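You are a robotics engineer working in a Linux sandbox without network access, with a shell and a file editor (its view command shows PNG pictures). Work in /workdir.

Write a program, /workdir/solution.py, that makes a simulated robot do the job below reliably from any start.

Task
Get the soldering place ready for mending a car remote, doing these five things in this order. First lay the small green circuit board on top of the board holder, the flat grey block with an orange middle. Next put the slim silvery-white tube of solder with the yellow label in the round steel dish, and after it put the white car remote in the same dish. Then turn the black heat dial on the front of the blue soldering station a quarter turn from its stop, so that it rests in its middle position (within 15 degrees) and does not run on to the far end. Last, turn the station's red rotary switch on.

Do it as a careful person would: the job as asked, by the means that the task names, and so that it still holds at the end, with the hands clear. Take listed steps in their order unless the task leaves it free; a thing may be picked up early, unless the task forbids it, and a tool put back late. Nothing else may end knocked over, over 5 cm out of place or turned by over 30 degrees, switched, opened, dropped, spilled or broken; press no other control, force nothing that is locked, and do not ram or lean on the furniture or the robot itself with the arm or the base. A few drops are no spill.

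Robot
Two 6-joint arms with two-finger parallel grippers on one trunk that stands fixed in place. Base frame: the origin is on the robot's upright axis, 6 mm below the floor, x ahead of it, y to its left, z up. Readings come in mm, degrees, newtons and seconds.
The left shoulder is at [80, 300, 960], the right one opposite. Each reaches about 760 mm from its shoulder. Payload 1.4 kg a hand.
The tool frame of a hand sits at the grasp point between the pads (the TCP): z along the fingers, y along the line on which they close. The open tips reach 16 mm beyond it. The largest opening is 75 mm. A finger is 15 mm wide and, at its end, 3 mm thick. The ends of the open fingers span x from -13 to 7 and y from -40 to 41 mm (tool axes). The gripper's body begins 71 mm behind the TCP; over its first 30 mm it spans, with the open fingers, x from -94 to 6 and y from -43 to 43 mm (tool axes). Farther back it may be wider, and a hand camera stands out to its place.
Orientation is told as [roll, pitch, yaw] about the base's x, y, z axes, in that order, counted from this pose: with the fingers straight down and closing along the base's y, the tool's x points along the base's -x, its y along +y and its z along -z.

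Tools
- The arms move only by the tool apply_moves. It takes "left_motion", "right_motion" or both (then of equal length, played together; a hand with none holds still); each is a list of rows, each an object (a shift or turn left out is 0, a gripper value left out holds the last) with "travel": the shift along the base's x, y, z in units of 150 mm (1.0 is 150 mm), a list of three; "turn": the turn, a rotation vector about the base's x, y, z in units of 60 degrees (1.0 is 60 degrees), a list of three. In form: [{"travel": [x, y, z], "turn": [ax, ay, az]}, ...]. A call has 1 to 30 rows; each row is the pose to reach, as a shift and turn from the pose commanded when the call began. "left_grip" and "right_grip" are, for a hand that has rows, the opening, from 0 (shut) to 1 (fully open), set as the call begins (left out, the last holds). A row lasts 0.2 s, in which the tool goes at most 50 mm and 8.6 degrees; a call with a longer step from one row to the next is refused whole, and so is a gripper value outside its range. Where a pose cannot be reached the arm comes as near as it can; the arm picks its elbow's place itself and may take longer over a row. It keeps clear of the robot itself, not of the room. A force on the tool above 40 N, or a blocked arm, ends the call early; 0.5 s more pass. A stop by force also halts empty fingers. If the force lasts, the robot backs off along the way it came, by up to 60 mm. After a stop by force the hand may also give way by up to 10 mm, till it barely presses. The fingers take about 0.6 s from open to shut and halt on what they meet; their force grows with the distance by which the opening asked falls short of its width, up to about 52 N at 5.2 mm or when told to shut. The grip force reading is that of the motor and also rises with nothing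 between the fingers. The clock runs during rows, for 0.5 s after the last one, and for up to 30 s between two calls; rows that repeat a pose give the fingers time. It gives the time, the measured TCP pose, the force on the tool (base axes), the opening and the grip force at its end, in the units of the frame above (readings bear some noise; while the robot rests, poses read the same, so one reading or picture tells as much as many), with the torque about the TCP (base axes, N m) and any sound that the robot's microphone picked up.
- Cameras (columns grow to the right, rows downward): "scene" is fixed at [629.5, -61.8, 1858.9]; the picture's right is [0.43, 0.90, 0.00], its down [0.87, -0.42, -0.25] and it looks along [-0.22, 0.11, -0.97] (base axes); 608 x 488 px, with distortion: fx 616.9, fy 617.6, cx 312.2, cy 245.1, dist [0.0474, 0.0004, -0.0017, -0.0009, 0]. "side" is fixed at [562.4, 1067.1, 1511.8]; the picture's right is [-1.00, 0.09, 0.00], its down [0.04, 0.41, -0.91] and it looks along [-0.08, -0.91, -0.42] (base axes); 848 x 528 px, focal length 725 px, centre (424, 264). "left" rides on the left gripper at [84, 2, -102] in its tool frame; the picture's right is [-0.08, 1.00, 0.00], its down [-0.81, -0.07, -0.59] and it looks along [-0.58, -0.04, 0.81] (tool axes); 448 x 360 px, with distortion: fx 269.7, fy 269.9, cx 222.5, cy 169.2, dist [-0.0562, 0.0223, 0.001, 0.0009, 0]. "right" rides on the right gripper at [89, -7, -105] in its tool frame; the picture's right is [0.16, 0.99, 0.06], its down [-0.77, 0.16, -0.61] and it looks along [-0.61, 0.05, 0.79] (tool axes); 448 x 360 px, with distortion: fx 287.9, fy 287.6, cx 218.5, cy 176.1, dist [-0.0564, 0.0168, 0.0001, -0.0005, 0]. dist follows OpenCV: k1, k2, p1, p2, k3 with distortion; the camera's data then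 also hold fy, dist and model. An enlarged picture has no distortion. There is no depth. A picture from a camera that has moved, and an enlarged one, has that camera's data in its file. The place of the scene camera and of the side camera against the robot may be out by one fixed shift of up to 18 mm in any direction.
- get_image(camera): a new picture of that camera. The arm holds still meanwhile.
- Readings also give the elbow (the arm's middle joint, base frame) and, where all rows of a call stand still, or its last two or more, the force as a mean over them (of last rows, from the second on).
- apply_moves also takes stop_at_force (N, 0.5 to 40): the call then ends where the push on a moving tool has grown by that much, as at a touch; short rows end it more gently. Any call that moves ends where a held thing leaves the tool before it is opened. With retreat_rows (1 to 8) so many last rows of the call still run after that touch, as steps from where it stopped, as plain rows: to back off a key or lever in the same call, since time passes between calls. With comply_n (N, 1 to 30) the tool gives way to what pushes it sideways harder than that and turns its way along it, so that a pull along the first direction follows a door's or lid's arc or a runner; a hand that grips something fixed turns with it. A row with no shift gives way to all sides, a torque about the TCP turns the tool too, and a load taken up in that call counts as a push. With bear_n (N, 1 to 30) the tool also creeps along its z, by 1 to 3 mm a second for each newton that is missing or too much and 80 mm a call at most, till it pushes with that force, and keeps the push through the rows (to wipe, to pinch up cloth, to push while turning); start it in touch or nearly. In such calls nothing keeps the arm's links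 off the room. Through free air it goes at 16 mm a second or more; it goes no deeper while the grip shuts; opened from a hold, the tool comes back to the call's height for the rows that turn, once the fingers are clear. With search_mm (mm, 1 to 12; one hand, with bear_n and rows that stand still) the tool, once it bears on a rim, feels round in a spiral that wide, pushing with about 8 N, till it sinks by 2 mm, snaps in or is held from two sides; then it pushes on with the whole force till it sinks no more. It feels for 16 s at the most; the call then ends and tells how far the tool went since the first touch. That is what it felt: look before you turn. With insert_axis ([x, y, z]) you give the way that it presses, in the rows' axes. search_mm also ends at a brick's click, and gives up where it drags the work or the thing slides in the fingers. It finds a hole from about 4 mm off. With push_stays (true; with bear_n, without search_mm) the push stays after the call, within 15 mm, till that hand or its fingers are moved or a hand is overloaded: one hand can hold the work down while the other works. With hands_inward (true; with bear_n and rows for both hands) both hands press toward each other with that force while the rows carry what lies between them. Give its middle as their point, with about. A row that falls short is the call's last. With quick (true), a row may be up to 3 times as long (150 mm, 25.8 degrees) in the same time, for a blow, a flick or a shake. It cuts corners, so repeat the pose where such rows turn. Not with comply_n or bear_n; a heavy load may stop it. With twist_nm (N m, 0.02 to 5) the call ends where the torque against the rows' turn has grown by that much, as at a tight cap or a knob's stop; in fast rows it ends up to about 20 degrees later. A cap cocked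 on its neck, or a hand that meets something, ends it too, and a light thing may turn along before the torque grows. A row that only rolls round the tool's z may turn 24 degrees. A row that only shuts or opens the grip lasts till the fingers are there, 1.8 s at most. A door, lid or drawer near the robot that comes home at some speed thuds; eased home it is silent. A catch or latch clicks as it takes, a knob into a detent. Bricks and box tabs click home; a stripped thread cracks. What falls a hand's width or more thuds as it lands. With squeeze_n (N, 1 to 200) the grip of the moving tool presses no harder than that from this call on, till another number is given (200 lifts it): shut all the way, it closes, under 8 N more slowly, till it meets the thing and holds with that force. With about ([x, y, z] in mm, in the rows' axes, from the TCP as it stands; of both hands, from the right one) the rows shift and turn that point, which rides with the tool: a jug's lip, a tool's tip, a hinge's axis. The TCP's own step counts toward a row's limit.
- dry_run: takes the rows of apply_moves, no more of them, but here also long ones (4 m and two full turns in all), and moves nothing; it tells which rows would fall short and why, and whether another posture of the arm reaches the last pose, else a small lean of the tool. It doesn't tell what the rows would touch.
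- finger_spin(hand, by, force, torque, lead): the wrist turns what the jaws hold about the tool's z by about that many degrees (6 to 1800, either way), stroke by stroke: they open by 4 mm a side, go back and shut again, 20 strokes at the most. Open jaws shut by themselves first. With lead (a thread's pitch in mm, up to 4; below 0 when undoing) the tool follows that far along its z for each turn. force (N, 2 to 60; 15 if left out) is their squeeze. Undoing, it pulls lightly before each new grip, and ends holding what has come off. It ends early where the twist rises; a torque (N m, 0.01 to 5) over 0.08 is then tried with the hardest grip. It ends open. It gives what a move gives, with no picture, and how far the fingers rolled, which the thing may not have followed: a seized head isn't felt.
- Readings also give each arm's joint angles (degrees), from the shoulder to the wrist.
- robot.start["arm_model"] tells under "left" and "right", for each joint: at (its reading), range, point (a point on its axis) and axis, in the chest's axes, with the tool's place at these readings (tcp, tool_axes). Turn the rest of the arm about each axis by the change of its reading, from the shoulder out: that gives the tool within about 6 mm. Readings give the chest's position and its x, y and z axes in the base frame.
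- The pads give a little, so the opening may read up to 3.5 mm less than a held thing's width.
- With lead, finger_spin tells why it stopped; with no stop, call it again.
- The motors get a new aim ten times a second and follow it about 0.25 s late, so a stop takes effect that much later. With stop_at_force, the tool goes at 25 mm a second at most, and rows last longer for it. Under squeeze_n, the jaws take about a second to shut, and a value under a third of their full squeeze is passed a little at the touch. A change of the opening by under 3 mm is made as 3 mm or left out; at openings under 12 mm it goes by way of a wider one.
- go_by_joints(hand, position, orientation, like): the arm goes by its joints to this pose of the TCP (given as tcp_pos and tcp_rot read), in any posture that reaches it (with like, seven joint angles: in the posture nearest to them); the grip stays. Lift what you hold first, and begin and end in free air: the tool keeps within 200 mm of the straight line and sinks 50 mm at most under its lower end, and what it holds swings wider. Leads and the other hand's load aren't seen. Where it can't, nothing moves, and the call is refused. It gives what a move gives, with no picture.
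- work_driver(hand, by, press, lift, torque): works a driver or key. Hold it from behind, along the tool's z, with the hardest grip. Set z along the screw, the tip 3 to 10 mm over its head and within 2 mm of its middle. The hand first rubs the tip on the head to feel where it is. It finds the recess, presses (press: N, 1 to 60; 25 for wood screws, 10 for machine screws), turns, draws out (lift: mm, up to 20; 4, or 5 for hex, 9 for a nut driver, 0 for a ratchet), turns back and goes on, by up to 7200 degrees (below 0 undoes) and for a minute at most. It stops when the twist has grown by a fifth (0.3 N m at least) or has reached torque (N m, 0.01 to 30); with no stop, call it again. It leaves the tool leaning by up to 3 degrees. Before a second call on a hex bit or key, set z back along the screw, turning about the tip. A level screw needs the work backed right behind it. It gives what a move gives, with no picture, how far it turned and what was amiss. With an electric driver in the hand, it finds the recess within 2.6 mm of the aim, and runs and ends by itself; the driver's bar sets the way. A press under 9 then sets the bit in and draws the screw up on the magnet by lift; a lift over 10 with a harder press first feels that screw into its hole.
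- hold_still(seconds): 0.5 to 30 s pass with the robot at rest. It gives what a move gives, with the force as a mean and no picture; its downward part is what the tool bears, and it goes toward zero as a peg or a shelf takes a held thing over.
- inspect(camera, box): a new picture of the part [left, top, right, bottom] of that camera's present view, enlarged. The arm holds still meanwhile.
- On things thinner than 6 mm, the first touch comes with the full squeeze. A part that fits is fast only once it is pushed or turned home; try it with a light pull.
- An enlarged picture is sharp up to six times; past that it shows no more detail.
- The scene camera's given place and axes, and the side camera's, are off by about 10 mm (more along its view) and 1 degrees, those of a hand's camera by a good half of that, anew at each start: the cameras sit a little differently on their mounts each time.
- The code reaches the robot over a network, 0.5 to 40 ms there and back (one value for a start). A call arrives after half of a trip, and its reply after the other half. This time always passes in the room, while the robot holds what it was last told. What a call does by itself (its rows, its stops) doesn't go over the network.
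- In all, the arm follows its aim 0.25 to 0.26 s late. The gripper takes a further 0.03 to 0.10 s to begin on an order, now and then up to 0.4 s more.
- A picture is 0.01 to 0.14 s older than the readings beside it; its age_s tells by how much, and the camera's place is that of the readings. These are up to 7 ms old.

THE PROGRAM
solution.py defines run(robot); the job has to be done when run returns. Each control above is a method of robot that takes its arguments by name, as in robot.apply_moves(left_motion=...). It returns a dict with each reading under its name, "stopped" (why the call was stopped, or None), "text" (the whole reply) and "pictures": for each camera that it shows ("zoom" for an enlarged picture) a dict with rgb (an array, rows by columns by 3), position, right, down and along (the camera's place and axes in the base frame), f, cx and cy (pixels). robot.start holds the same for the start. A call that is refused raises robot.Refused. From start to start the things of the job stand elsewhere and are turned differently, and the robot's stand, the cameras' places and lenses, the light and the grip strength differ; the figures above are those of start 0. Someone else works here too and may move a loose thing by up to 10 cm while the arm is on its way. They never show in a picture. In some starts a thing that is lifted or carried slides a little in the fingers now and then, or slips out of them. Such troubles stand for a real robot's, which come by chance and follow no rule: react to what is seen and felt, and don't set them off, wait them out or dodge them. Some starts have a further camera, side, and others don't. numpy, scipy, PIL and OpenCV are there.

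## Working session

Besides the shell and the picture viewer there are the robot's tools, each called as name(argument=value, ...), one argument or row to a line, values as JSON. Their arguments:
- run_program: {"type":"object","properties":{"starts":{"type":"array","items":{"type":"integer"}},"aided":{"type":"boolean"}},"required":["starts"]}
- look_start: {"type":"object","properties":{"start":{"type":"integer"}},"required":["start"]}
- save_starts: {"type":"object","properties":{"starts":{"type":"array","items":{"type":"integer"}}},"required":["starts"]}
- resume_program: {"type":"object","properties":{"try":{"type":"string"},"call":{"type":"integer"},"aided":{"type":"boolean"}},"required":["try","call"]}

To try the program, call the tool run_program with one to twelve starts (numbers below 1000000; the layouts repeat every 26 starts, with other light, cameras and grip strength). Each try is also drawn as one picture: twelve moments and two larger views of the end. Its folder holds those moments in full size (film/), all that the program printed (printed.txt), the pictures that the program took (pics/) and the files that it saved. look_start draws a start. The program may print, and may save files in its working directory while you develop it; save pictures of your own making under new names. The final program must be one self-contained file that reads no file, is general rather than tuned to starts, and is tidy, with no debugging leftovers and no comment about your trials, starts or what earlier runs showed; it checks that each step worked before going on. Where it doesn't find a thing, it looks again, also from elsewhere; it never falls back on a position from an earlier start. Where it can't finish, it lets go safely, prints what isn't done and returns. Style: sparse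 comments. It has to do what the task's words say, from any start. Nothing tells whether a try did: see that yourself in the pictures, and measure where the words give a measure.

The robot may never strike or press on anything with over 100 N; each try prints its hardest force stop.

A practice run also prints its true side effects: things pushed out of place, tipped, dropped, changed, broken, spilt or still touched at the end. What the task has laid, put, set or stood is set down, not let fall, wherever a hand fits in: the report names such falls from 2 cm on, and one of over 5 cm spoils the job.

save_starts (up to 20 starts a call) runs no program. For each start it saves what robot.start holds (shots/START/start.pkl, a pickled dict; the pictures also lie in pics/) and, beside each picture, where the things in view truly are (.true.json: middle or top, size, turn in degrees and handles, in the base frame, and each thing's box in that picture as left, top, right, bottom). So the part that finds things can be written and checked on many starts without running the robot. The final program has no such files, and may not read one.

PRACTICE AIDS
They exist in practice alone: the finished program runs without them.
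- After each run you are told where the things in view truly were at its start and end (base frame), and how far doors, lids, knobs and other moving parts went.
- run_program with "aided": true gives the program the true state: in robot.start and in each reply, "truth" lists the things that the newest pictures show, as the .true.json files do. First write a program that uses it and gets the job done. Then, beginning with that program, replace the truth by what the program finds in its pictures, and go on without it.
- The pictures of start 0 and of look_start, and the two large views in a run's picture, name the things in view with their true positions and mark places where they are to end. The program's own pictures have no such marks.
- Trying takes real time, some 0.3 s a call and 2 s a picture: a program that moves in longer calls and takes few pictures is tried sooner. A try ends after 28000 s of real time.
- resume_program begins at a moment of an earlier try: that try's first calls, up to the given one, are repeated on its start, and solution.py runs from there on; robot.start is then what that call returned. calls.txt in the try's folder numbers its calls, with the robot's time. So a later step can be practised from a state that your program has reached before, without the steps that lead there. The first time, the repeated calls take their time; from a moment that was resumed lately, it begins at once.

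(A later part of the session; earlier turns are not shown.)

```bash
cd /workdir && cat src/e_vision.py
```

```text
# ---------------------------------------------------------------- finding things

def ramp(*values):
    """Soft 'and' of conditions, each given as a signed margin: from -1 (no) to 1 (yes)."""
    return np.clip(np.minimum.reduce(values), -1, 1)


def is_green(tone):
    return ramp((-tone[..., 1] - 0.18) / 0.12, (tone[..., 2] - 0.05) / 0.08)


def is_orange(tone):
    return ramp((tone[..., 1] - 0.3) / 0.08, (tone[..., 2] - 0.27) / 0.1)


def is_red(tone):
    return ramp((tone[..., 1] - 0.5) / 0.15, (tone[..., 1] - tone[..., 2] - 0.45) / 0.15)


def is_blue(tone):
    return ramp((-tone[..., 1] - tone[..., 2] - 0.25) / 0.1, (-tone[..., 2] - 0.03) / 0.05)


def is_yellow(tone):
    return ramp((tone[..., 2] - tone[..., 1] - 0.22) / 0.07, (tone[..., 0] + 0.25) / 0.15, (0.2 - np.abs(tone[..., 1])) / 0.07)


def is_grey(tone):
    return ramp((0.21 - np.abs(tone[..., 1] + tone[..., 2])) / 0.07, (0.25 - np.abs(tone[..., 1])) / 0.07)


def is_white(tone):
    grey = ramp(is_grey(tone), (tone[..., 0] + 0.4) / 0.15)
    return np.where(grey > 0, grey * np.clip(0.35 + 2 * tone[..., 0], 0.35, 1), grey)


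def is_bright(tone):
    return ramp(is_grey(tone) + 0.5, (tone[..., 0] - 0.22) / 0.1)


class Evidence:
    """Per-pixel votes for a colour, summed quickly within outlines."""

    def __init__(self, votes):
        self.sums = np.cumsum(np.pad(votes, ((0, 0), (1, 1))), 1)

    def spans(self, pixels, rows):
        start = cv2.convexHull(pixels.astype(np.float32))[:, 0]
        edge = np.roll(start, 1, 0) - start
        share = (rows[:, None] - start[:, 1]) / (edge[:, 1] + 1e-6)
        crossing, hit = start[:, 0] + share * edge[:, 0], (share >= 0) & (share <= 1)
        return np.where(hit, crossing, 1e9).min(1), np.where(hit, crossing, -1e9).max(1)

    def total(self, rows, left, right):
        ends = np.clip(np.array([left, np.maximum(left, right)]) + 0.5, 0, self.sums.shape[1] - 2)
        whole, part = ends.astype(int), ends % 1
        sums = self.sums[rows, whole] * (1 - part) + self.sums[rows, whole + 1] * part
        return float(np.sum(sums[1] - sums[0]))

    def within(self, first, second=None):
        """The votes in the convex hull of some pixels, or in the union of two such hulls."""
        heights = first[:, 1] if second is None else np.r_[first[:, 1], second[:, 1]]
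        rows = np.arange(max(int(heights.min()), 0), min(int(heights.max()) + 1, len(self.sums)))
        one = self.spans(first, rows)
        if second is None:
            return self.total(rows, *one)
        two = self.spans(second, rows)
        both = np.maximum(one[0], two[0]), np.minimum(one[1], two[1])
        return self.total(rows, *one) + self.total(rows, *two) - self.total(rows, *both)


def hull_area(pixels):
    return cv2.contourArea(cv2.convexHull(pixels.astype(np.float32)))


def climb(score, start, steps):
    for scale in (1.0, 0.4):
        options = {"initial_simplex": np.r_[[start], start + scale * np.diag(steps)], "xatol": 0.05, "fatol": np.inf}
        start = minimize(lambda values: -score(values), start, method="Nelder-Mead", options=options).x
    return start


Fit = namedtuple("Fit", "quality foot yaw size")


class Thing:
    """A loose thing as an upright rounded box whose coloured part reaches from low to high above its foot."""

    name, usual_size, corner, low, high, height = "", (0, 0), 0, 0, 0, 0
    hollow, grey, wire = False, True, 0.0

    def __init__(self):
        self.size, self.foot, self.yaw = np.array(self.usual_size, float), None, 0.0

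    def colour(self, tone):
        return is_white(tone)

    def core(self, tone):
        return self.colour(tone)

    def outline(self, foot, yaw, size, margin=0.0, heights=None):
        arc = heading(np.linspace(0, 90, 9 if self.corner > 20 else 4) + np.arange(0, 360, 90)[:, None])
        radius = min(self.corner, size.min() / 2)
        ring = (np.sign(arc.mean(1, keepdims=True)) * np.r_[size / 2 - radius, 0] + (radius + margin) * arc).reshape(-1, 3)
        return foot + np.concatenate([ring + z * UP for z in heights or (self.low, self.high)]) @ about("z", yaw).T

    def hull(self):
        return self.outline(self.foot, self.yaw, self.size, heights=(0, self.height))

    def holds(self):
        """Tool poses in the thing's own frame that pinch it from above, with widths and a cost."""
        turned, lean, bank = box_corners(self.turns, range(-30, 49, 6), self.banks).T
        axes, widths = hand_axes(turned, lean, 0 * lean, bank), np.where(turned % 180 == 0, self.size[1], self.size[0])
        x, y, z = axes[:, 2].T
        tip_height = self.tip_height + np.maximum(7 * x, -6 * x) + (widths / 2 + 3) * np.abs(y)
        pad = self.height / 2 * UP + np.clip(60 * x / self.height, -4.5, 4.5)[:, None] * axes[..., 0]
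        points = pad + ((tip_height - pad[:, 2]) / z - TIP)[:, None] * axes[..., 2]
        return points, axes, widths, 0.25 * np.abs(lean) + 0.04 * bank ** 2 + np.abs(bank) + 20 * (turned % 180 > 0)

    def candidates(self, view, level):
        """Places and headings of patches that have this thing's colour and size."""
        corner = np.r_[GrainMap.CORNER, level + self.high]
        votes, inside = view.plan(np.where(view.hidden, -1, self.core(view.tone)).astype(np.float32), corner, GrainMap.SHAPE, 1.0)
        mask = morph(ndimage.binary_fill_holes(morph(inside & (votes > 0), cv2.MORPH_CLOSE, 3)), cv2.MORPH_OPEN, 3)
        for contour in cv2.findContours(mask.astype(np.uint8), cv2.RETR_EXTERNAL, cv2.CHAIN_APPROX_NONE)[0]:
            middle, size, yaw = cv2.minAreaRect(contour[..., ::-1].copy())
            if np.all(np.abs(np.sort(size)[::-1] - self.usual_size) < 7 + 0.17 * np.array(self.usual_size)):
                yield np.r_[corner[:2] + middle, level], yaw + 90 * (size[1] > size[0])

    def fit(self, view, foot, yaw, sized=False):
        """Fits the silhouette near a guess; gives how well it stands out (up to 1), foot, heading and size."""
        votes, shown = self.colour(view.tone), 1.0 - view.hidden
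        holes, _ = ndimage.label((votes <= 0) & ~view.hidden)
        small = np.bincount(holes.ravel()) < 0.5 * hull_area(view.project(self.outline(foot, yaw, self.size)))
        votes = np.where((holes > 0) & small[holes] & ~morph(view.wood, cv2.MORPH_OPEN, 4), 1, votes)
        evidence, agree, seen = Evidence(votes * shown), Evidence((votes > 0) * shown), Evidence(shown)
        alike = Evidence(((votes > 0) | (is_blue(view.tone) > 0)) * shown)

        def unpack(values):
            return foot + np.r_[values[:2], 0], yaw + values[2], np.abs(self.size + values[3:]) if sized else self.size

        best = unpack(climb(lambda values: evidence.within(view.project(self.outline(*unpack(values)))),
                            np.zeros(3 + 2 * sized), [3, 3, 4] + [2, 2] * sized))
        inner, outer = view.project(self.outline(*best)), view.project(self.outline(*best, margin=7))
        if seen.within(inner) < 0.3 * hull_area(inner) + 1 or np.any(np.abs(best[2] / self.usual_size - 1) > 0.3):
            return Fit(0.0, *best)
        around = (alike.within(outer) - alike.within(inner)) / (seen.within(outer) - seen.within(inner) + 1)
        return Fit(agree.within(inner) / seen.within(inner) - 0.5 * around, *best)

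    def search(self, view, level):
        return [self.fit(view, *candidate) for candidate in self.candidates(view, level)]

    def adopt(self, *fits):
        """Takes the best of some fits as where the thing is; False if none is good."""
        best = max(fits, key=lambda fit: fit.quality, default=None)
        if best is None or best.quality < 0.85 or self.foot is not None and np.linalg.norm(best.foot - self.foot) > 4: print('   fit', self.name, *[np.round(v, 2) for v in best or ()], best and self.foot is not None and (best.foot - self.foot).round(1))  #DEV
        if best is None or best.quality < 0.68:
            return False
        self.foot, self.yaw, self.size = best.foot, self.yaw + wrap(best.yaw - self.yaw, 180), best.size
        return True


class Board(Thing):
    name, usual_size, corner, low, high, height = "circuit board", (44, 26), 5, 0, 1.8, 3
    grey, turns, banks, tip_height, press = False, [0, 90, 180, 270], [0], 0.0, 3.5

    def colour(self, tone):
        return is_green(tone)


class Holder(Thing):
    """Found by its orange tray."""

    name, usual_size, corner, low, high, height = "board holder", (56, 39), 1, 14, 22, 24
    grey, laden, floor = False, False, 19.0

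    def colour(self, tone):
        return np.maximum(is_orange(tone), is_green(tone)) if self.laden else is_orange(tone)

    def hull(self):
        return self.outline(self.foot, self.yaw, self.size * [1.82, 2.12], heights=(0, self.height))


class Tube(Thing):
    """Its heading points to the end from which the solder wire sticks out."""

    name, usual_size, corner, low, high, height = "solder tube", (80, 16), 3, 1, 15, 16
    turns, banks, tip_height, press, wire = [0, 180], range(-32, 33, 8), 1.5, 1.0, 35.0

    def colour(self, tone):
        return np.maximum(is_white(tone), is_yellow(tone))

    def core(self, tone):
        return np.maximum(is_bright(tone), is_yellow(tone))

    def hull(self):
        return np.r_[super().hull(), [self.foot + (self.size[0] / 2 + self.wire) * heading(self.yaw)]]

    def face_wire(self, view):
        logs = np.log(blur(view.rgb, 0.6) + 4)
        along, across = np.meshgrid(np.arange(6, self.wire - 5), np.arange(-5, 5.1, 0.25), indexing="ij")
        strip = np.dstack([along + self.size[0] / 2, across, 0 * along + self.height / 2])
        ridges = []
        for yaw in (self.yaw, self.yaw + 180):
            pixels = view.project(self.foot + strip @ about("z", yaw).T).astype(np.float32)
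            profile = np.median(cv2.remap(logs, pixels, None, cv2.INTER_LINEAR), 0)
            ridge = profile[6:-6] - (profile[:-12] + profile[12:]) / 2
            ridges.append(np.max(np.abs(ridge.mean(1)) + 2 * (ridge[:, 2] - ridge[:, 0])
                                 - np.abs(profile[:-12] - profile[12:]).max(1)))
        self.yaw += 180 * (ridges[1] > ridges[0])
        if max(ridges) < 3 * min(ridges) + 0.1: print('   wire', np.round(ridges, 2), round(wrap(self.yaw)))  #DEV


class Remote(Thing):
    name, usual_size, corner, low, high, height = "car remote", (65, 34), 12, 2, 12, 14
    turns, banks, tip_height, press = [0, 180], [-6, 0, 6], 1.0, 0.5

    def core(self, tone):
        return is_bright(tone)


class Dish(Thing):
    name, usual_size, corner, low, high, height = "steel dish", (150, 150), 90, 43, 43, 46
    hollow, floor, floor_radius, slope, press = True, 14.0, 62.0, 15.0, 0.0

    def colour(self, tone):
        return is_grey(tone)

    def fit(self, view, foot, yaw, sized=False):
        return super().fit(view, foot, yaw)._replace(yaw=0.0)

    def holds(self):
        side, around, lean = box_corners([-1, 1], range(0, 360, 15), range(-24, 43, 6)).T
        axes = hand_axes(around - 90 * side, lean, 0 * lean, -side * self.slope)
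        wall = (self.size[0] / 2 - 3) * heading(around) + (self.high - 6) * UP
        return wall - 10 * axes[..., 2], axes, 0 * lean + 4.0, 0.5 * np.abs(lean)

    def candidates(self, view, level):
        corner, shape = np.r_[GrainMap.CORNER, level + self.high], tuple(n // 3 for n in GrainMap.SHAPE)
        steel = np.where(view.hidden, 0.5, (is_grey(view.tone) > 0) * np.clip(2 * view.tone[..., 0] + 2, 0, 1))
        steel, inside = view.plan(blur(steel, 1.5), corner, shape, 3.0)
        radius = 3 * np.hypot(*np.mgrid[-32:33, -32:33]) - self.size[0] / 2
        middle, ring = radius < -4, (radius > 5) & (radius < 20)
        score = cv2.filter2D(np.where(inside, steel, 0.5), -1, middle / middle.sum() - ring / ring.sum())
        if score.max() > 0.4:
            yield np.r_[corner[:2] + 3 * np.array(np.unravel_index(score.argmax(), shape)), level], 0.0

    def content(self, view, thing):
        """Fits a thing inside the dish by its four edges, as its colour does not stand out there."""
        grid = np.insert(np.moveaxis(np.mgrid[-80:81, -80:81], 0, -1), 2, 0, -1)
        light = np.log(blur(view.rgb, 1.2).mean(2) + 8)
        (length, width), fits = np.round(thing.size).astype(int), []
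        for yaw in np.arange(0.0, 180, 3):
            feet = self.foot + self.floor * UP + grid @ about("z", yaw).T
            image = cv2.remap(light, view.project(feet + 0.6 * thing.height * UP).astype(np.float32), None, cv2.INTER_LINEAR)
            along, across = np.abs(np.gradient(blur(image, 0.6)))
            ends = cv2.blur(cv2.dilate(np.clip(25 * (along - across), 0, 1), np.ones((5, 1))), (width // 2, 1))
            sides = cv2.blur(cv2.dilate(np.clip(25 * (across - along), 0, 1), np.ones((1, 3))), (1, length - 2 * thing.corner))
            edges = [np.roll(ends, k * (length // 2), 0) for k in (-1, 1)] + [np.roll(sides, k * (width // 2), 1) for k in (-1, 1)]
            score = blur((np.min(edges, 0) + np.mean(edges, 0)) / 2, 0.7) * (np.linalg.norm(grid, axis=-1) < 50)
            fits.append(Fit(score.max(), feet.reshape(-1, 3)[score.argmax()], yaw, thing.size))
        return max(fits, key=lambda fit: fit.quality)


class Knob:
    """A disc with a fin and a white mark. Axes: x into the panel, y to the left, z up; angles run clockwise."""

    DISC, FRONT = 9.0, 24.0

    def __init__(self, name, aside, radius, fin, mark, travel):
        self.name, self.middle, self.angle, self.travel = name, np.array([0.0, aside, 0.0]), 0.0, travel
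        self.thickness, self.length = fin
        ring = about("x", np.arange(0.0, 360, 15))[..., 2]
        self.disc = np.concatenate([(radius - cut) * ring - [out, 0, 0] for out, cut in ((0, 0), (self.DISC - 1, 0), (self.DISC, 1))])
        self.fin = np.concatenate([box_corners([-out], *np.outer(np.array(fin) / 2 - cut, [-1, 1]))
                                   for out, cut in ((self.DISC, 0.3), (self.FRONT - 1.3, 0.3), (self.FRONT, 1.3))])
        self.mark = box_corners([-self.FRONT - 0.3], [-1, 1], mark)

    def pixels(self, view, origin, yaw, angle):
        return [view.project(origin + (self.middle + part @ about("x", angle).T) @ about("z", yaw).T)
                for part in (self.disc, self.fin, self.mark)]

    def votes(self, view, evidence, origin, yaw, angle):
        *body, mark = self.pixels(view, origin, yaw, angle)
        return evidence[self].within(*body) + 5 * evidence["marks"].within(mark)


class Station:
    """The soldering station; its origin lies where the dial's axis meets the front panel."""

    name, hollow, KNOB_HEIGHT = "soldering station", False, 30.0
    BODY = np.r_[box_corners([0, 120], [-80, 22], [-24, 74]), box_corners([6, 114], [-86, 28], [-24, 74]),
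                 box_corners([6, 114], [-80, 22], [80])]
    DISPLAY = box_corners([0], [-68.5, 11.5], [32, 62])

    def __init__(self):
        self.dial = Knob("heat dial", 0.0, 11.7, (7.3, 22.0), (2, 10), 180.0)
        self.switch = Knob("red switch", -58.0, 15.3, (8.0, 30.0), (3, 13), 90.0)
        self.knobs = [self.dial, self.switch]
        self.origin, self.yaw = None, 0.0

    def point(self, local):
        return self.origin + np.asarray(local, float) @ about("z", self.yaw).T

    def hull(self):
        return self.point(box_corners([-Knob.FRONT, 120], [-87, 29], [-self.KNOB_HEIGHT, 80]))

    def spot(self, view, level):
        """Finds the station by a red patch beside a blue one; False if there is none."""
        corner = np.r_[GrainMap.CORNER, level + self.KNOB_HEIGHT]
        colours = np.dstack([is_red(view.tone), is_blue(view.tone)]).astype(np.float32)
        votes, inside = view.plan(colours, corner, GrainMap.SHAPE, 1.0)
        score = blur(inside & (votes[..., 0] > 0), 10) * np.minimum(blur(inside & (votes[..., 1] > 0), 30), 0.05) / 0.05
        if score.max() < 0.25:
            return False
        self.origin = corner + np.r_[np.unravel_index(score.argmax(), score.shape), 0] + [10, 0, 0] - self.switch.middle
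        self.place(view)
        return True

    def evidence(self, view):
        tone, shown = view.tone, 1.0 - view.hidden
        light, blue = np.log(blur(view.rgb[..., 1], 0.7) + 4), is_blue(tone)
        light -= np.median(light[blue >= min(blue.max(), 0.5)])
        pale = ramp((light - 0.3) / 0.15, (0.08 - tone[..., 1]) / 0.06, -blue)
        black = ramp(-blue, (0.22 - tone[..., 1] - tone[..., 2]) / 0.08, (-0.05 - light) / 0.2)
        scale = view.lens[0, 0] / np.linalg.norm(self.origin - view.place)
        marks = ramp((cv2.morphologyEx(light, cv2.MORPH_TOPHAT, disc(2.2 * scale)) - 0.5) / 0.2)
        votes = {self.dial: 0.35 * black, self.switch: is_red(tone), "marks": marks,
                 "display": np.where(blue > 0, -blue, np.maximum(pale, 0)), "body": np.maximum(blue, 0) - view.wood}
        return {part: Evidence(vote * shown) for part, vote in votes.items()}

    def score(self, view, evidence, origin, yaw, angles):
        total = sum(knob.votes(view, evidence, origin, yaw, angle) for knob, angle in zip(self.knobs, angles))
        if (origin - view.place) @ heading(yaw) > 0:
            total += 0.5 * evidence["display"].within(view.project(origin + self.DISPLAY @ about("z", yaw).T))
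        return total

    def place(self, view):
        """A first fit of the whole body, with the knobs taken to be at their usual height."""
        evidence, switch = self.evidence(view), self.point(self.switch.middle)

        def unpack(values):
            return switch + np.r_[values[:2], 0] - about("z", values[2]) @ self.switch.middle, values[2]

        def score(values):
            origin, yaw = unpack(values)
            body = evidence["body"].within(view.project(origin + self.BODY @ about("z", yaw).T))
            return self.score(view, evidence, origin, yaw, [knob.angle for knob in self.knobs]) + 0.3 * body

        start = max(box_corners([-6, 0, 6], [-6, 0, 6], range(-40, 41, 5)), key=score)
        self.origin, self.yaw = unpack(climb(score, start, [2, 2, 2]))

    def refine(self, view, reach):
        """Fits the place to a near view of the panel. Gives the knobs' angles, or None if they are not there."""
        evidence, seen = self.evidence(view), Evidence(1.0 - view.hidden)

        def score(values):
            return self.score(view, evidence, self.origin + values[:3], self.yaw + values[3], values[4:])

        steps = np.linspace(-reach, reach, 5)
        best = max(box_corners(steps, steps, [-4, 0, 4], [0], *[[knob.angle] for knob in self.knobs]), key=score)
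        for _ in range(2):
            best[:4] = climb(lambda values: score(np.r_[values, best[4:]]), best[:4], [1.5] * 4)
            for k, knob in enumerate(self.knobs):
                best[4 + k] = max(np.arange(-6, knob.travel + 8, 4), key=lambda angle: knob.votes(
                    view, evidence, self.origin + best[:3], self.yaw + best[3], angle))
            best = climb(score, best, [0.7] * 4 + [4, 4])
        origin, yaw = self.origin + best[:3], self.yaw + best[3]
        bodies = [knob.pixels(view, origin, yaw, angle)[:2] for knob, angle in zip(self.knobs, best[4:])]
        shares = [evidence[knob].within(*body) / (seen.within(*body) + 100) for knob, body in zip(self.knobs, bodies)]
        print('   station moved by', best.round(1), np.round(shares, 2))  #DEV
        if shares[0] < 0.05 or shares[1] < 0.4 or np.linalg.norm(best[:4]) > 2 * reach + 6:
            return None
        self.origin, self.yaw = origin, yaw
        return best[4:]
```

```bash
cd /workdir && cat src/f_place.py
```

```text
# ---------------------------------------------------------------- knowing the workplace

class Workplace:
    """Where the things are, and the room that they leave."""

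    def __init__(self, rig):
        self.rig, self.room = rig, Room(rig.bench)
        self.station, self.dish, self.holder = Station(), Dish(), Holder()
        self.board, self.tube, self.remote = Board(), Tube(), Remote()
        self.loose = [self.dish, self.holder, self.board, self.tube, self.remote]
        self.stowed, self.closeups = {}, {}

    def park(self):
        for arm in self.rig.arms:
            arm.park(self.room)

    def survey(self, *wanted):
        """Looks over the bench with the arms out of the way; gives the things that it found."""
        self.park()
        overview, station = self.rig.scene_view(), self.station
        self.room, self.closeups = Room(self.rig.bench), {}
        self.room.read(overview)
        if not station.spot(overview, self.rig.bench) and station.origin is None:
            if not any(station.spot(view, self.rig.bench) for view in self.hand_views()):
                raise Trouble("the soldering station is nowhere to be seen")
            self.park()
        self.room.enter(station)
        found = [station]
        for thing in self.loose:
            if thing not in self.stowed and self.find(thing, overview, thing in wanted):
                self.room.enter(thing)
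                found.append(thing)
        self.room.read(overview, found)
        self.enter_stowed()
        return found

    def enter_stowed(self):
        for thing, (base, offset) in self.stowed.items():
            thing.foot = base.foot + offset
            self.room.enter(thing)

    def aside(self, thing, point):
        """How far a point is, on the ground plan, from a thing that the room knows."""
        return self.room.distance(point * [1, 1, 0], {"bench", *self.room.blocks} - {thing.name})

    def in_dish(self, point):
        return self.dish.name in self.room.blocks and np.linalg.norm((point - self.dish.foot)[:2]) < self.dish.size[0] / 2

    def plausible(self, thing, point):
        if self.room.inland(point) < -5 or self.aside(self.station, point) < 0:
            return False
        return thing in (self.dish, self.board) or not self.in_dish(point)

    def level_at(self, thing, point):
        if thing in (self.holder, self.dish):
            return self.rig.bench
        return self.rig.bench + self.holder.low * (self.aside(self.holder, point) < 0) + self.dish.floor * self.in_dish(point)

    def clear_view(self, thing, view):
        """The view without the floor and the other things, from which a grey thing would not stand out."""
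        if not thing.grey:
            return view
        beyond = self.room.inland(view.on_level(view.pixels(), self.rig.bench)) < 3
        doubtful = (beyond & (is_bright(view.tone) < 0)).astype(np.uint8)
        for other in self.loose:
            if other is not thing and other.name in self.room.blocks and other not in self.stowed:
                pixels = view.project(other.hull())
                if np.abs(pixels).max() < 5000:
                    cv2.fillConvexPoly(doubtful, cv2.convexHull(pixels.astype(np.int32)), 1)
        view = view.moved(np.zeros(6))
        view.hidden = view.hidden | (doubtful > 0) & ~view.wood
        return view

    def fits(self, thing, view):
        return [fit for fit in thing.search(self.clear_view(thing, view), self.rig.bench) if self.plausible(thing, fit.foot)]

    def find(self, thing, overview, closely):
        fits = []
        if thing.foot is not None:
            again = thing.fit(self.clear_view(thing, overview), thing.foot, thing.yaw)
            if self.plausible(thing, again.foot):
                if not closely and again.quality > 0.55 and np.linalg.norm(again.foot - thing.foot) < 5:
                    return True
                fits.append(again)
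        for guess in sorted(fits + self.fits(thing, overview), key=lambda fit: -fit.quality)[:3]:
            if guess.quality < 0.3:
                break
            view = self.rig.scene_view(guess.foot, thing.size[0] / 2 + 50)
            foot = np.r_[guess.foot[:2], self.level_at(thing, guess.foot)]
            if thing.adopt(thing.fit(self.clear_view(thing, view), foot, guess.yaw, sized=thing is self.holder)):
                if thing.wire:
                    thing.face_wire(view)
                self.closeups[thing] = view
                return True
        return False

    def confirm(self, thing, view):
        """Refines a thing's place by a hand's view; False, and no change, if it is not about there."""
        fit = thing.fit(self.clear_view(thing, view), thing.foot, thing.yaw)
        print('   confirm', thing.name, round(fit.quality, 2), (fit.foot - thing.foot).round(1), round(fit.yaw - thing.yaw, 1))  #DEV
        if fit.quality < 0.6 or np.linalg.norm(fit.foot - thing.foot) > 10 or abs(fit.yaw - thing.yaw) > 10:
            return False
        change, ray = fit.foot - thing.foot, unit(thing.foot - view.place) * [1, 1, 0]
        thing.foot = thing.foot + 0.8 * (change - ray * (change @ ray))
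        return True

    def recognise(self, thing, view):
        """Looks for a thing anywhere in a view."""
        if not thing.adopt(*self.fits(thing, view)):
            return False
        self.room.enter(thing)
        self.enter_stowed()
        return True

    def hand_views(self):
        """Pictures from the hands as they tour the bench."""
        for arm in self.rig.arms:
            for pose in self.rig.survey_poses(arm):
                arm.travel(self.room, *pose, gap=FULL_GAP, margin=40)
                yield self.rig.placed_view(arm)
            arm.park(self.room)

    def seek(self, thing):
        for view in self.hand_views():
            if self.recognise(thing, view):
                self.closeups[thing] = view
                return self.park()
        raise Trouble(f"the {thing.name} is nowhere to be seen")

    def rests_on(self, thing, base):
        view = self.closeups[base]
        if base.hollow:
            return thing.adopt(base.content(view, thing))
        fit = thing.fit(view, base.foot + base.floor * UP, base.yaw)
        return np.linalg.norm((fit.foot - base.foot)[:2]) < 11 and thing.adopt(fit)

    def stow(self, thing, base):
        """Puts a thing on or in a base, trying again until the cameras show it there."""
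        mover, released = Mover(self, thing), False
        for tries_left in range(9, -1, -1):
            found = self.survey(thing, base)
            if base not in found:
                self.seek(base)
            if (thing not in found or not base.hollow) and self.rests_on(thing, base):
                break
            if released and base.hollow and thing not in found:
                break
            if not tries_left:
                raise Trouble(f"the {thing.name} could not be brought to the {base.name}")
            if thing not in found:
                self.seek(thing)
            released = mover.move_to(base)
            self.holder.laden = True
        self.stowed[thing] = base, thing.foot - base.foot
        self.enter_stowed()


# ---------------------------------------------------------------- moving things

Spots = namedtuple("Spots", "feet yaws costs hover")


class Mover:
    """Moves one thing by one of its holds."""

    HOVER, PLAY, SQUEEZE, GOOD = 45.0, 16.0, 32.0, 70.0

    def __init__(self, place, thing):
        self.place, self.rig, self.thing = place, place.rig, thing
        self.points, self.axes, self.widths, self.awkward = thing.holds()
        self.arm, self.hold, self.doubted = None, 0, np.zeros(3)

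    def pose(self, foot, yaw, hold):
        return foot + (about("z", yaw) @ self.points[hold][..., None])[..., 0], about("z", yaw) @ self.axes[hold]

    def costs(self, spots, play):
        """What it costs to hold the thing at each spot, by arm, spot and hold."""
        point, axes = self.pose(spots.feet[:, None], spots.yaws[:, None], slice(None))
        costs = np.full((2,) + point.shape[:2], np.inf)
        for arm, cost in zip(self.rig.arms, costs):
            usable = arm.reaches(point - 4 * UP, axes) & arm.reaches(point + spots.hover * UP, axes)
            for width in np.unique(self.widths):
                some = usable & (self.widths == width)
                clear, free = (self.place.room.clearance(arm, point[some], axes[some], width + play, touching, [self.thing.name])
                               for touching in (["bench", "leads", Tube.name, Holder.name], ["bench"]))
                stretch = np.maximum(30 - inverse(arm.sign, point[some], axes[some])[1], 0)
                cost[some] = (0.5 * stretch + 2 * np.maximum(12 - clear, 0) + 25 * np.maximum(3 - clear, 0)
                              + 4 * np.clip(3 - free, 0, 6) * (play == self.PLAY))
        return costs + spots.costs[:, None] + self.awkward / 2

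    def here(self):
        return Spots(self.thing.foot[None], np.array([self.thing.yaw]), np.zeros(1), self.HOVER)

    def spots_on(self, base):
        if base is None:
            return self.bench_spots()
        if base.hollow:
            return self.dish_spots(base)
        return Spots(np.array([base.foot + (base.height + 1.5) * UP] * 2), base.yaw + np.array([0.0, 180]), np.zeros(2), 28.0)

    def dish_spots(self, dish):
        """Places on the dish's floor that are clear of its wall and of what lies there."""
        thing, yaws = self.thing, np.arange(0.0, 360, 15)
        others = [other for other, (base, _) in self.place.stowed.items() if base is dish]
        if not others:
            across = heading(yaws + 90)
            feet = dish.foot - thing.wire / 2 * heading(yaws) + 12 * np.sign(across[:, :1] + 0.01) * across
            return Spots(feet + dish.floor * UP, yaws, 0 * yaws, dish.height + 10.0)
        offsets = box_corners(range(-44, 45, 4), range(-44, 45, 4), [0, 9])
        rim = np.r_[thing.outline(np.zeros(3), 0, thing.size, heights=(0,)),
                    box_corners([-12, 0, 12], [-thing.size[1] / 2 - 5, thing.size[1] / 2 + 5], [0])]
        rims = offsets[:, None] + (rim @ about("z", -yaws))[:, None]
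        margins = [dish.floor_radius + 2 - np.linalg.norm(rims, axis=-1)] + [self.place.aside(other, dish.foot + rims) for other in others]
        costs = 2.5 * offsets[:, 2] - 4 * np.min(margins, (0, -1))
        yaw, offset = np.unravel_index(np.argsort(costs, None)[:240], costs.shape)
        return Spots(dish.foot + offsets[offset] + dish.floor * UP, yaws[yaw], costs[yaw, offset] - costs.min(), dish.height + 10.0)

    def bench_spots(self):
        room = self.place.room
        feet = box_corners(range(360, 621, 20), range(-240, 241, 20), [room.bench])
        space = np.minimum(room.distance(feet, ["bench", self.thing.name]), room.inland(feet))
        costs = 3 * np.maximum(self.thing.size[0] / 2 + self.thing.wire / 2 + 10 - space, 0)
        chosen = []
        for k in np.argsort(costs + 0.05 * (feet[:, 0] + np.abs(feet[:, 1]))):
            if len(chosen) < 8 and all(np.linalg.norm(feet[k] - feet[other]) > 50 for other in chosen):
                chosen.append(k)
        index, yaws = box_corners(chosen, range(0, 360, 30)).T
        return Spots(feet[index.astype(int)], yaws, costs[index.astype(int)], 25.0)

    def plan(self, base):
        """Chooses arm and hold. Gives None, or a spot where the thing must be put down for a new grasp."""
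        start, end = self.costs(self.here(), self.PLAY)[:, 0], self.costs(self.spots_on(base), 6).min(1)
        total, relay = start + end, None
        if total.min() > self.GOOD:
            spots = self.bench_spots()
            halfway = self.costs(spots._replace(hover=self.HOVER), self.PLAY)
            both = start[:, None] + halfway + (halfway + end[:, None]).min((0, 2))[:, None]
            print('   relay', both.min().round(), 'direct', total.min().round())  #DEV
            if both.min() + 20 < total.min():
                k = both.min((0, 2)).argmin()
                total, relay = both[:, k], Spots(spots.feet[k:k + 1], spots.yaws[k:k + 1], np.zeros(1), spots.hover)
        if total.min() > 6 * self.GOOD:
            raise Trouble(f"no arm can take the {self.thing.name} to the {base.name}")
        side, self.hold = np.unravel_index(total.argmin(), total.shape)
        self.arm = self.rig.arms[side]
        print('plan', self.thing.name, self.arm.side, 'cost', total.min().round(), 'z', self.axes[self.hold][:, 2].round(2), relay and (relay.feet.round(), relay.yaws))  #DEV
        return relay

    def holding(self):
        return not self.arm.adrift and -6 < self.arm.gap - self.widths[self.hold] < 4

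    def pick(self, lift=24.0):
        arm, thing, room = self.arm, self.thing, self.place.room
        point, axes = self.pose(thing.foot, thing.yaw, self.hold)
        if not arm.travel(room, point + self.HOVER * UP, axes, gap=FULL_GAP):
            return False
        if not self.place.confirm(thing, self.rig.placed_view(arm)) and np.linalg.norm(thing.foot - self.doubted) > 3:
            self.doubted = thing.foot
            return False
        point, axes = self.pose(thing.foot, thing.yaw, self.hold)
        above = point + min(thing.height + 6, 22) * UP
        if arm.glide((above, axes), step=10, gap=self.widths[self.hold] + self.PLAY):
            arm.settle(above, axes, 1.5, 2)
            if arm.glide((point - thing.press * UP, axes), step=5) and np.linalg.norm(arm.pose()[0] - point) < 7:
                arm.grip(0, 7, squeeze_n=self.SQUEEZE)
        print('   shut', arm.gap, (arm.pose()[0] - point).round(1))  #DEV
        if self.holding():
            hull = (thing.hull() - point) @ axes
            arm.load = np.insert(np.r_[hull, (hull + hull.mean(0)) / 2], 3, 1.0, 1)
            del room.blocks[thing.name]
            arm.rise(lift)
        if not self.holding():
            self.awkward += 15 * (np.linalg.norm(self.axes - self.axes[self.hold], axis=(1, 2)) < 0.35)
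        return self.holding()

    def carry(self, spots):
        """Takes the thing to just above the best of some spots; gives that spot, or None."""
        costs = self.costs(spots, 6)[self.rig.arms.index(self.arm), :, self.hold]
        print('   carry cost', costs.min().round())  #DEV
        if costs.min() > 6 * self.GOOD:
            return None
        spot = spots.feet[costs.argmin()], spots.yaws[costs.argmin()]
        point, axes = self.pose(*spot, self.hold)
        return spot if self.arm.travel(self.place.room, point + spots.hover * UP, axes, margin=12) else None

    def carry_to(self, base):
        """Carries the thing over its base and follows the base if that has been moved."""
        start, trusted = self.arm.pose(), False
        for _ in range(4):
            spot, foot = self.carry(self.spots_on(base)), base.foot
            if spot is None:
                return None
            view = self.rig.placed_view(self.arm)
            if self.place.confirm(base, view) or trusted:
                return spot[0] + base.foot - foot, spot[1]
            if not self.place.recognise(base, view):
                self.arm.travel(self.place.room, start[0] + 30 * UP, start[1])
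                if not (self.holding() and self.place.recognise(base, self.rig.scene_view())):
                    return None
                trusted = np.linalg.norm(base.foot - foot) < 5
        return None

    def set_down(self, foot, yaw, sink):
        arm = self.arm
        point, axes = self.pose(foot, yaw, self.hold)
        if arm.glide((point + 8 * UP, axes), step=10):
            arm.settle(point + 8 * UP, axes, 1.5, 2)
            arm.glide((point - sink * UP, axes), step=4)
        print('   set down', (arm.pose()[0] - point).round(1), arm.gap)  #DEV
        self.thing.foot, self.thing.yaw = foot, yaw

    def let_go(self):
        arm = self.arm
        arm.load = np.zeros((0, 4))
        arm.grip(max(arm.gap + 9, 14), 4)
        arm.rise(self.rig.bench + 80 - arm.pose()[0][2])

    def move_to(self, base):
        """One attempt, which may end with the thing on the bench. True if it was released on the base."""
        relay = self.plan(base)
        spot = self.carry_to(base) if self.pick() and relay is None else None
        arrived = spot is not None and self.holding()
        if len(self.arm.load) and self.holding() and not arrived:
            spot = self.carry(relay or self.bench_spots())
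        if spot is not None and self.holding():
            self.set_down(*spot, 0 if arrived and not base.hollow else 2)
        self.let_go()
        return arrived

    def shift_costs(self, offsets):
        """What it costs to shift the thing by each offset without turning it, by arm, offset and hold."""
        thing, room = self.thing, self.place.room
        ways = thing.foot + np.linspace(0, 1, 5)[:, None, None] * offsets
        space = room.distance(ways, ["bench", "leads", thing.name, Tube.name, Remote.name]) - thing.size[0] / 2
        free = (space.min(0) >= np.minimum(space[0], 8)) & (room.inland(ways[-1]) >= min(room.inland(thing.foot), 50))
        spots = Spots(ways[-1], np.full(len(offsets), thing.yaw), np.where(free, 0, np.inf), 20.0)
        return self.costs(self.here(), self.PLAY) + self.costs(spots, self.PLAY)

    def shift(self, offset):
        """Lifts the thing just clear of the bench and sets it down a little way off."""
        costs = self.shift_costs(offset[None])[:, 0]
        print('shift', self.thing.name, offset.round(), 'cost', costs.min().round())  #DEV
        if costs.min() > 6 * self.GOOD:
            raise Trouble(f"the {self.thing.name} cannot be shifted")
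        side, self.hold = np.unravel_index(costs.argmin(), costs.shape)
        self.arm = self.rig.arms[side]
        if self.pick(11.0):
            point, axes = self.pose(self.thing.foot + offset, self.thing.yaw, self.hold)
            self.arm.glide((point + 11 * UP, axes), (point, axes), step=5)
            print('   shifted', (self.arm.pose()[0] - point).round(1), self.arm.gap)  #DEV
            self.arm.relax()
            self.thing.foot = self.thing.foot + offset
        self.let_go()
```

```bash
cd /workdir && ls dev runs/013_start11 && cat dev/out.sh dev/pics.py dev/smoke.py dev/k5.py dev/p1.py
```

```text
dev:
base.py
e1.py
e2.py
e3.py
e4.py
e5.py
e6.py
k1.py
k2.py
k3.py
k4.py
k5.py
mk.sh
out.sh
p1.py
pics.py
reg.py
replay.py
sheet.py
showlog.py
smoke.py
sol.py
summ.py
truth.py
v1.py
v10.py
v11.py
v2.py
v3.py
v4.py
v5.py
v6.py
v7.py
v8.py
v9.py

runs/013_start11:
calls.txt
ckpt_0.pkl
ckpt_1.pkl
ckpt_2.pkl
ckpt_3.pkl
ckpt_4.pkl
ckpt_5.pkl
film
film.png
log.pkl
pics
printed.txt
solution.py
#!/bin/bash
for r in "$@"; do echo "== $r"; grep -v '^$' /workdir/runs/$r/printed.txt | tr -s ' ' | sed 's/\[ /[/g;s/, /,/g;s/\.0\b//g' | cut -c1-200; done
from replay import *
import sys
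ims=[]
for a in sys.argv[3:]:
    run,ids=a.split(':');log=Replay(run).log
    if '-' in ids: lo,hi=map(int,ids.split('-'));ids=[i for i in range(lo,min(hi+1,len(log))) if log[i][0] in('inspect','get_image')]
    else: ids=map(int,ids.split(','))
    for i in ids:
        im=list(log[i][2]['pictures'].values())[0]['rgb'];w=int(sys.argv[2]);im=cv2.resize(np.array(im,np.uint8),(w,w*im.shape[0]//im.shape[1]),interpolation=cv2.INTER_AREA)
        cv2.putText(im,f'{run[-4:]}:{i}',(2,12),0,.45,(0,255,255));ims.append(im)
save(ims,'/tmp/a.png',int(sys.argv[1]))
from p1 import *
import sol
class Fake:
    Refused=KeyError;truth={}
    def __init__(s,rig): s.P={a.side:a.reading for a in rig.arms};s.g={'left':75,'right':75};s.w=0
    def out(s):
        o={'stopped':None,'text':''}
        for k,(p,A) in s.P.items():
            o[k+'_tcp_pos']=p;o[k+'_tcp_rot']=Rotation.from_matrix(A@TOOL_DOWN).as_euler('xyz',degrees=True);o[k+'_joint angles']=np.insert(inverse(SIDES[k],p,A)[0],2,0);o[k+'_finger_gap']=s.g[k]
        return o
    def apply_moves(s,**kw):
        for k in s.P:
            if k+'_motion' in kw:
                r=kw[k+'_motion'][-1];s.P[k]=s.P[k][0]+150*np.array(r['travel']),turn(60*np.array(r['turn']))@s.P[k][1]
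                if k+'_grip' in kw:
                    s.g[k]=75*kw[k+'_grip']
                    if not s.g[k]:
                        L=sys._getframe(3).f_locals;s.g[k]=L['stroke'].span if 'stroke' in L else L['self'].widths[L['self'].hold]
                        if 'stroke' in L and not L['stroke'].way.any(): s.ang[L['self'].station.knobs.index(L['stroke'].knob)]=90
        return s.out()
    def go_by_joints(s,**kw): return s.out()
for i in map(int,sys.argv[1:]):
    pl=setup(i);rig=pl.rig;F=rig.robot=Fake(rig);F.ang=[0,0]
    for a in rig.arms: a.robot=F;a.lags=a.lags*0
    def survey(*w):
        pl.park();pl.closeups={t:None for t in pl.loose}
        for t in pl.loose+[pl.station]: pl.room.enter(t)
        pl.enter_stowed();return [t for t in pl.loose if t is pl.dish or not pl.in_dish(t.foot)]
    pl.survey=survey;pl.confirm=lambda *a:True;rig.placed_view=rig.hand_view=rig.scene_view=lambda *a:None
    pl.rests_on=lambda t,b:np.linalg.norm((t.foot-b.foot)[:2])<50;pl.station.refine=lambda *a:F.ang
    P=Panel(pl);print('==',i)
    for t,b in((pl.board,pl.holder),(pl.tube,pl.dish),(pl.remote,pl.dish)): pl.stow(t,b)
    for k in pl.station.knobs: P.turn_on(k)
    P.tidy()
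from p1 import *
for i in map(int,sys.argv[1:]):
    pl=setup(i);t0=time.time()
    for t in(pl.tube,pl.remote,pl.board): del pl.room.blocks[t.name]
    P=Panel(pl);b=io.StringIO()
    with contextlib.redirect_stdout(b):
      try:
        sh,pu=P.plan_room(pl.station.knobs);pl.dish.foot=pl.dish.foot+sh
        for g in [P.turns(k,pu) for k in pl.station.knobs]+([P.drags(pu)] if pu.any() else []):
            s=min(g,key=lambda s:s.cost(pl.dish.foot));T=s.totals(pl.dish.foot);print(s.arm.side[0],s.knob.name[-4:],'AB'[s.ends],round(T.min()),np.unravel_index(T.argmin(),T.shape)[0])
      except Trouble as e: print(e)
    print(i,b.getvalue().replace('\n',' | '),round(time.time()-t0),'s',flush=True)
from replay import *
from truth import truth
import sys,time
N=['steel parts dish','board holder','remote circuit board','solder dispenser','car remote']
class Rb:
    def __init__(s,i): s.start=pickle.load(open(f'/workdir/shots/{i}/start.pkl','rb'))
def setup(i):
    T=truth(i);rig=Rig(Rb(i));z=T['board holder']['foot_top_z'][0];rig.scene_fit[6]=z-900;pl=Workplace(rig)
    v=View(rig.robot.start['pictures']['scene'],True);GrainMap([v],z).balance(v);pl.room.read(v);pl.room.blocks={}
    for th,n in zip(pl.loose,N):
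        t=T[n];th.yaw=t.get('yaw') or 0.;th.foot=np.r_[t['centre'][:2],z]-th.wire/2*heading(th.yaw);pl.room.enter(th)
    d=T['soldering heat dial'];pl.station.origin=np.array(d['pivot'],float)+[1.5,0,0];pl.station.yaw=bearing(d['axis']);pl.room.enter(pl.station)
    import json,glob
    m=np.zeros(Room.SHAPE,bool)
    for f in glob.glob(f'/workdir/shots/{i}/pics/*.true.json'):
        for t in json.load(open(f))['things']:
            if 'cylinder' in t['name']: m|=pl.room.draw(np.array(t['centre'])+16*heading(np.arange(0.,360,30)))
            if t['name']=='iron rest': pl.room.put('large things',pl.room.draw(np.array(t['centre'])+box_corners([-88,88],[-38,38],[0])@about('z',t['yaw']).T),z+70)
    pl.room.put('small things',m,z+38)
    return pl
if __name__=='__main__':
  for i in map(int,sys.argv[1:]):
    pl=setup(i);print('==',i);t0=time.time()
    for thing,base in((pl.board,pl.holder),(pl.tube,pl.dish),(pl.remote,pl.dish)):
        m=Mover(pl,thing)
        try:
            for _ in range(3):
                r=m.plan(base)
                if r is None: break
                thing.foot,thing.yaw=r.feet[0],r.yaws[0];pl.room.enter(thing)
        except Trouble as e: print(e);continue
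        sp=m.spots_on(base);k=m.costs(sp,6)[pl.rig.arms.index(m.arm),:,m.hold].argmin();thing.foot,thing.yaw=sp.feet[k],sp.yaws[k];pl.stowed[thing]=base,thing.foot-base.foot;pl.enter_stowed()
    print('  t',round(time.time()-t0,1))
```

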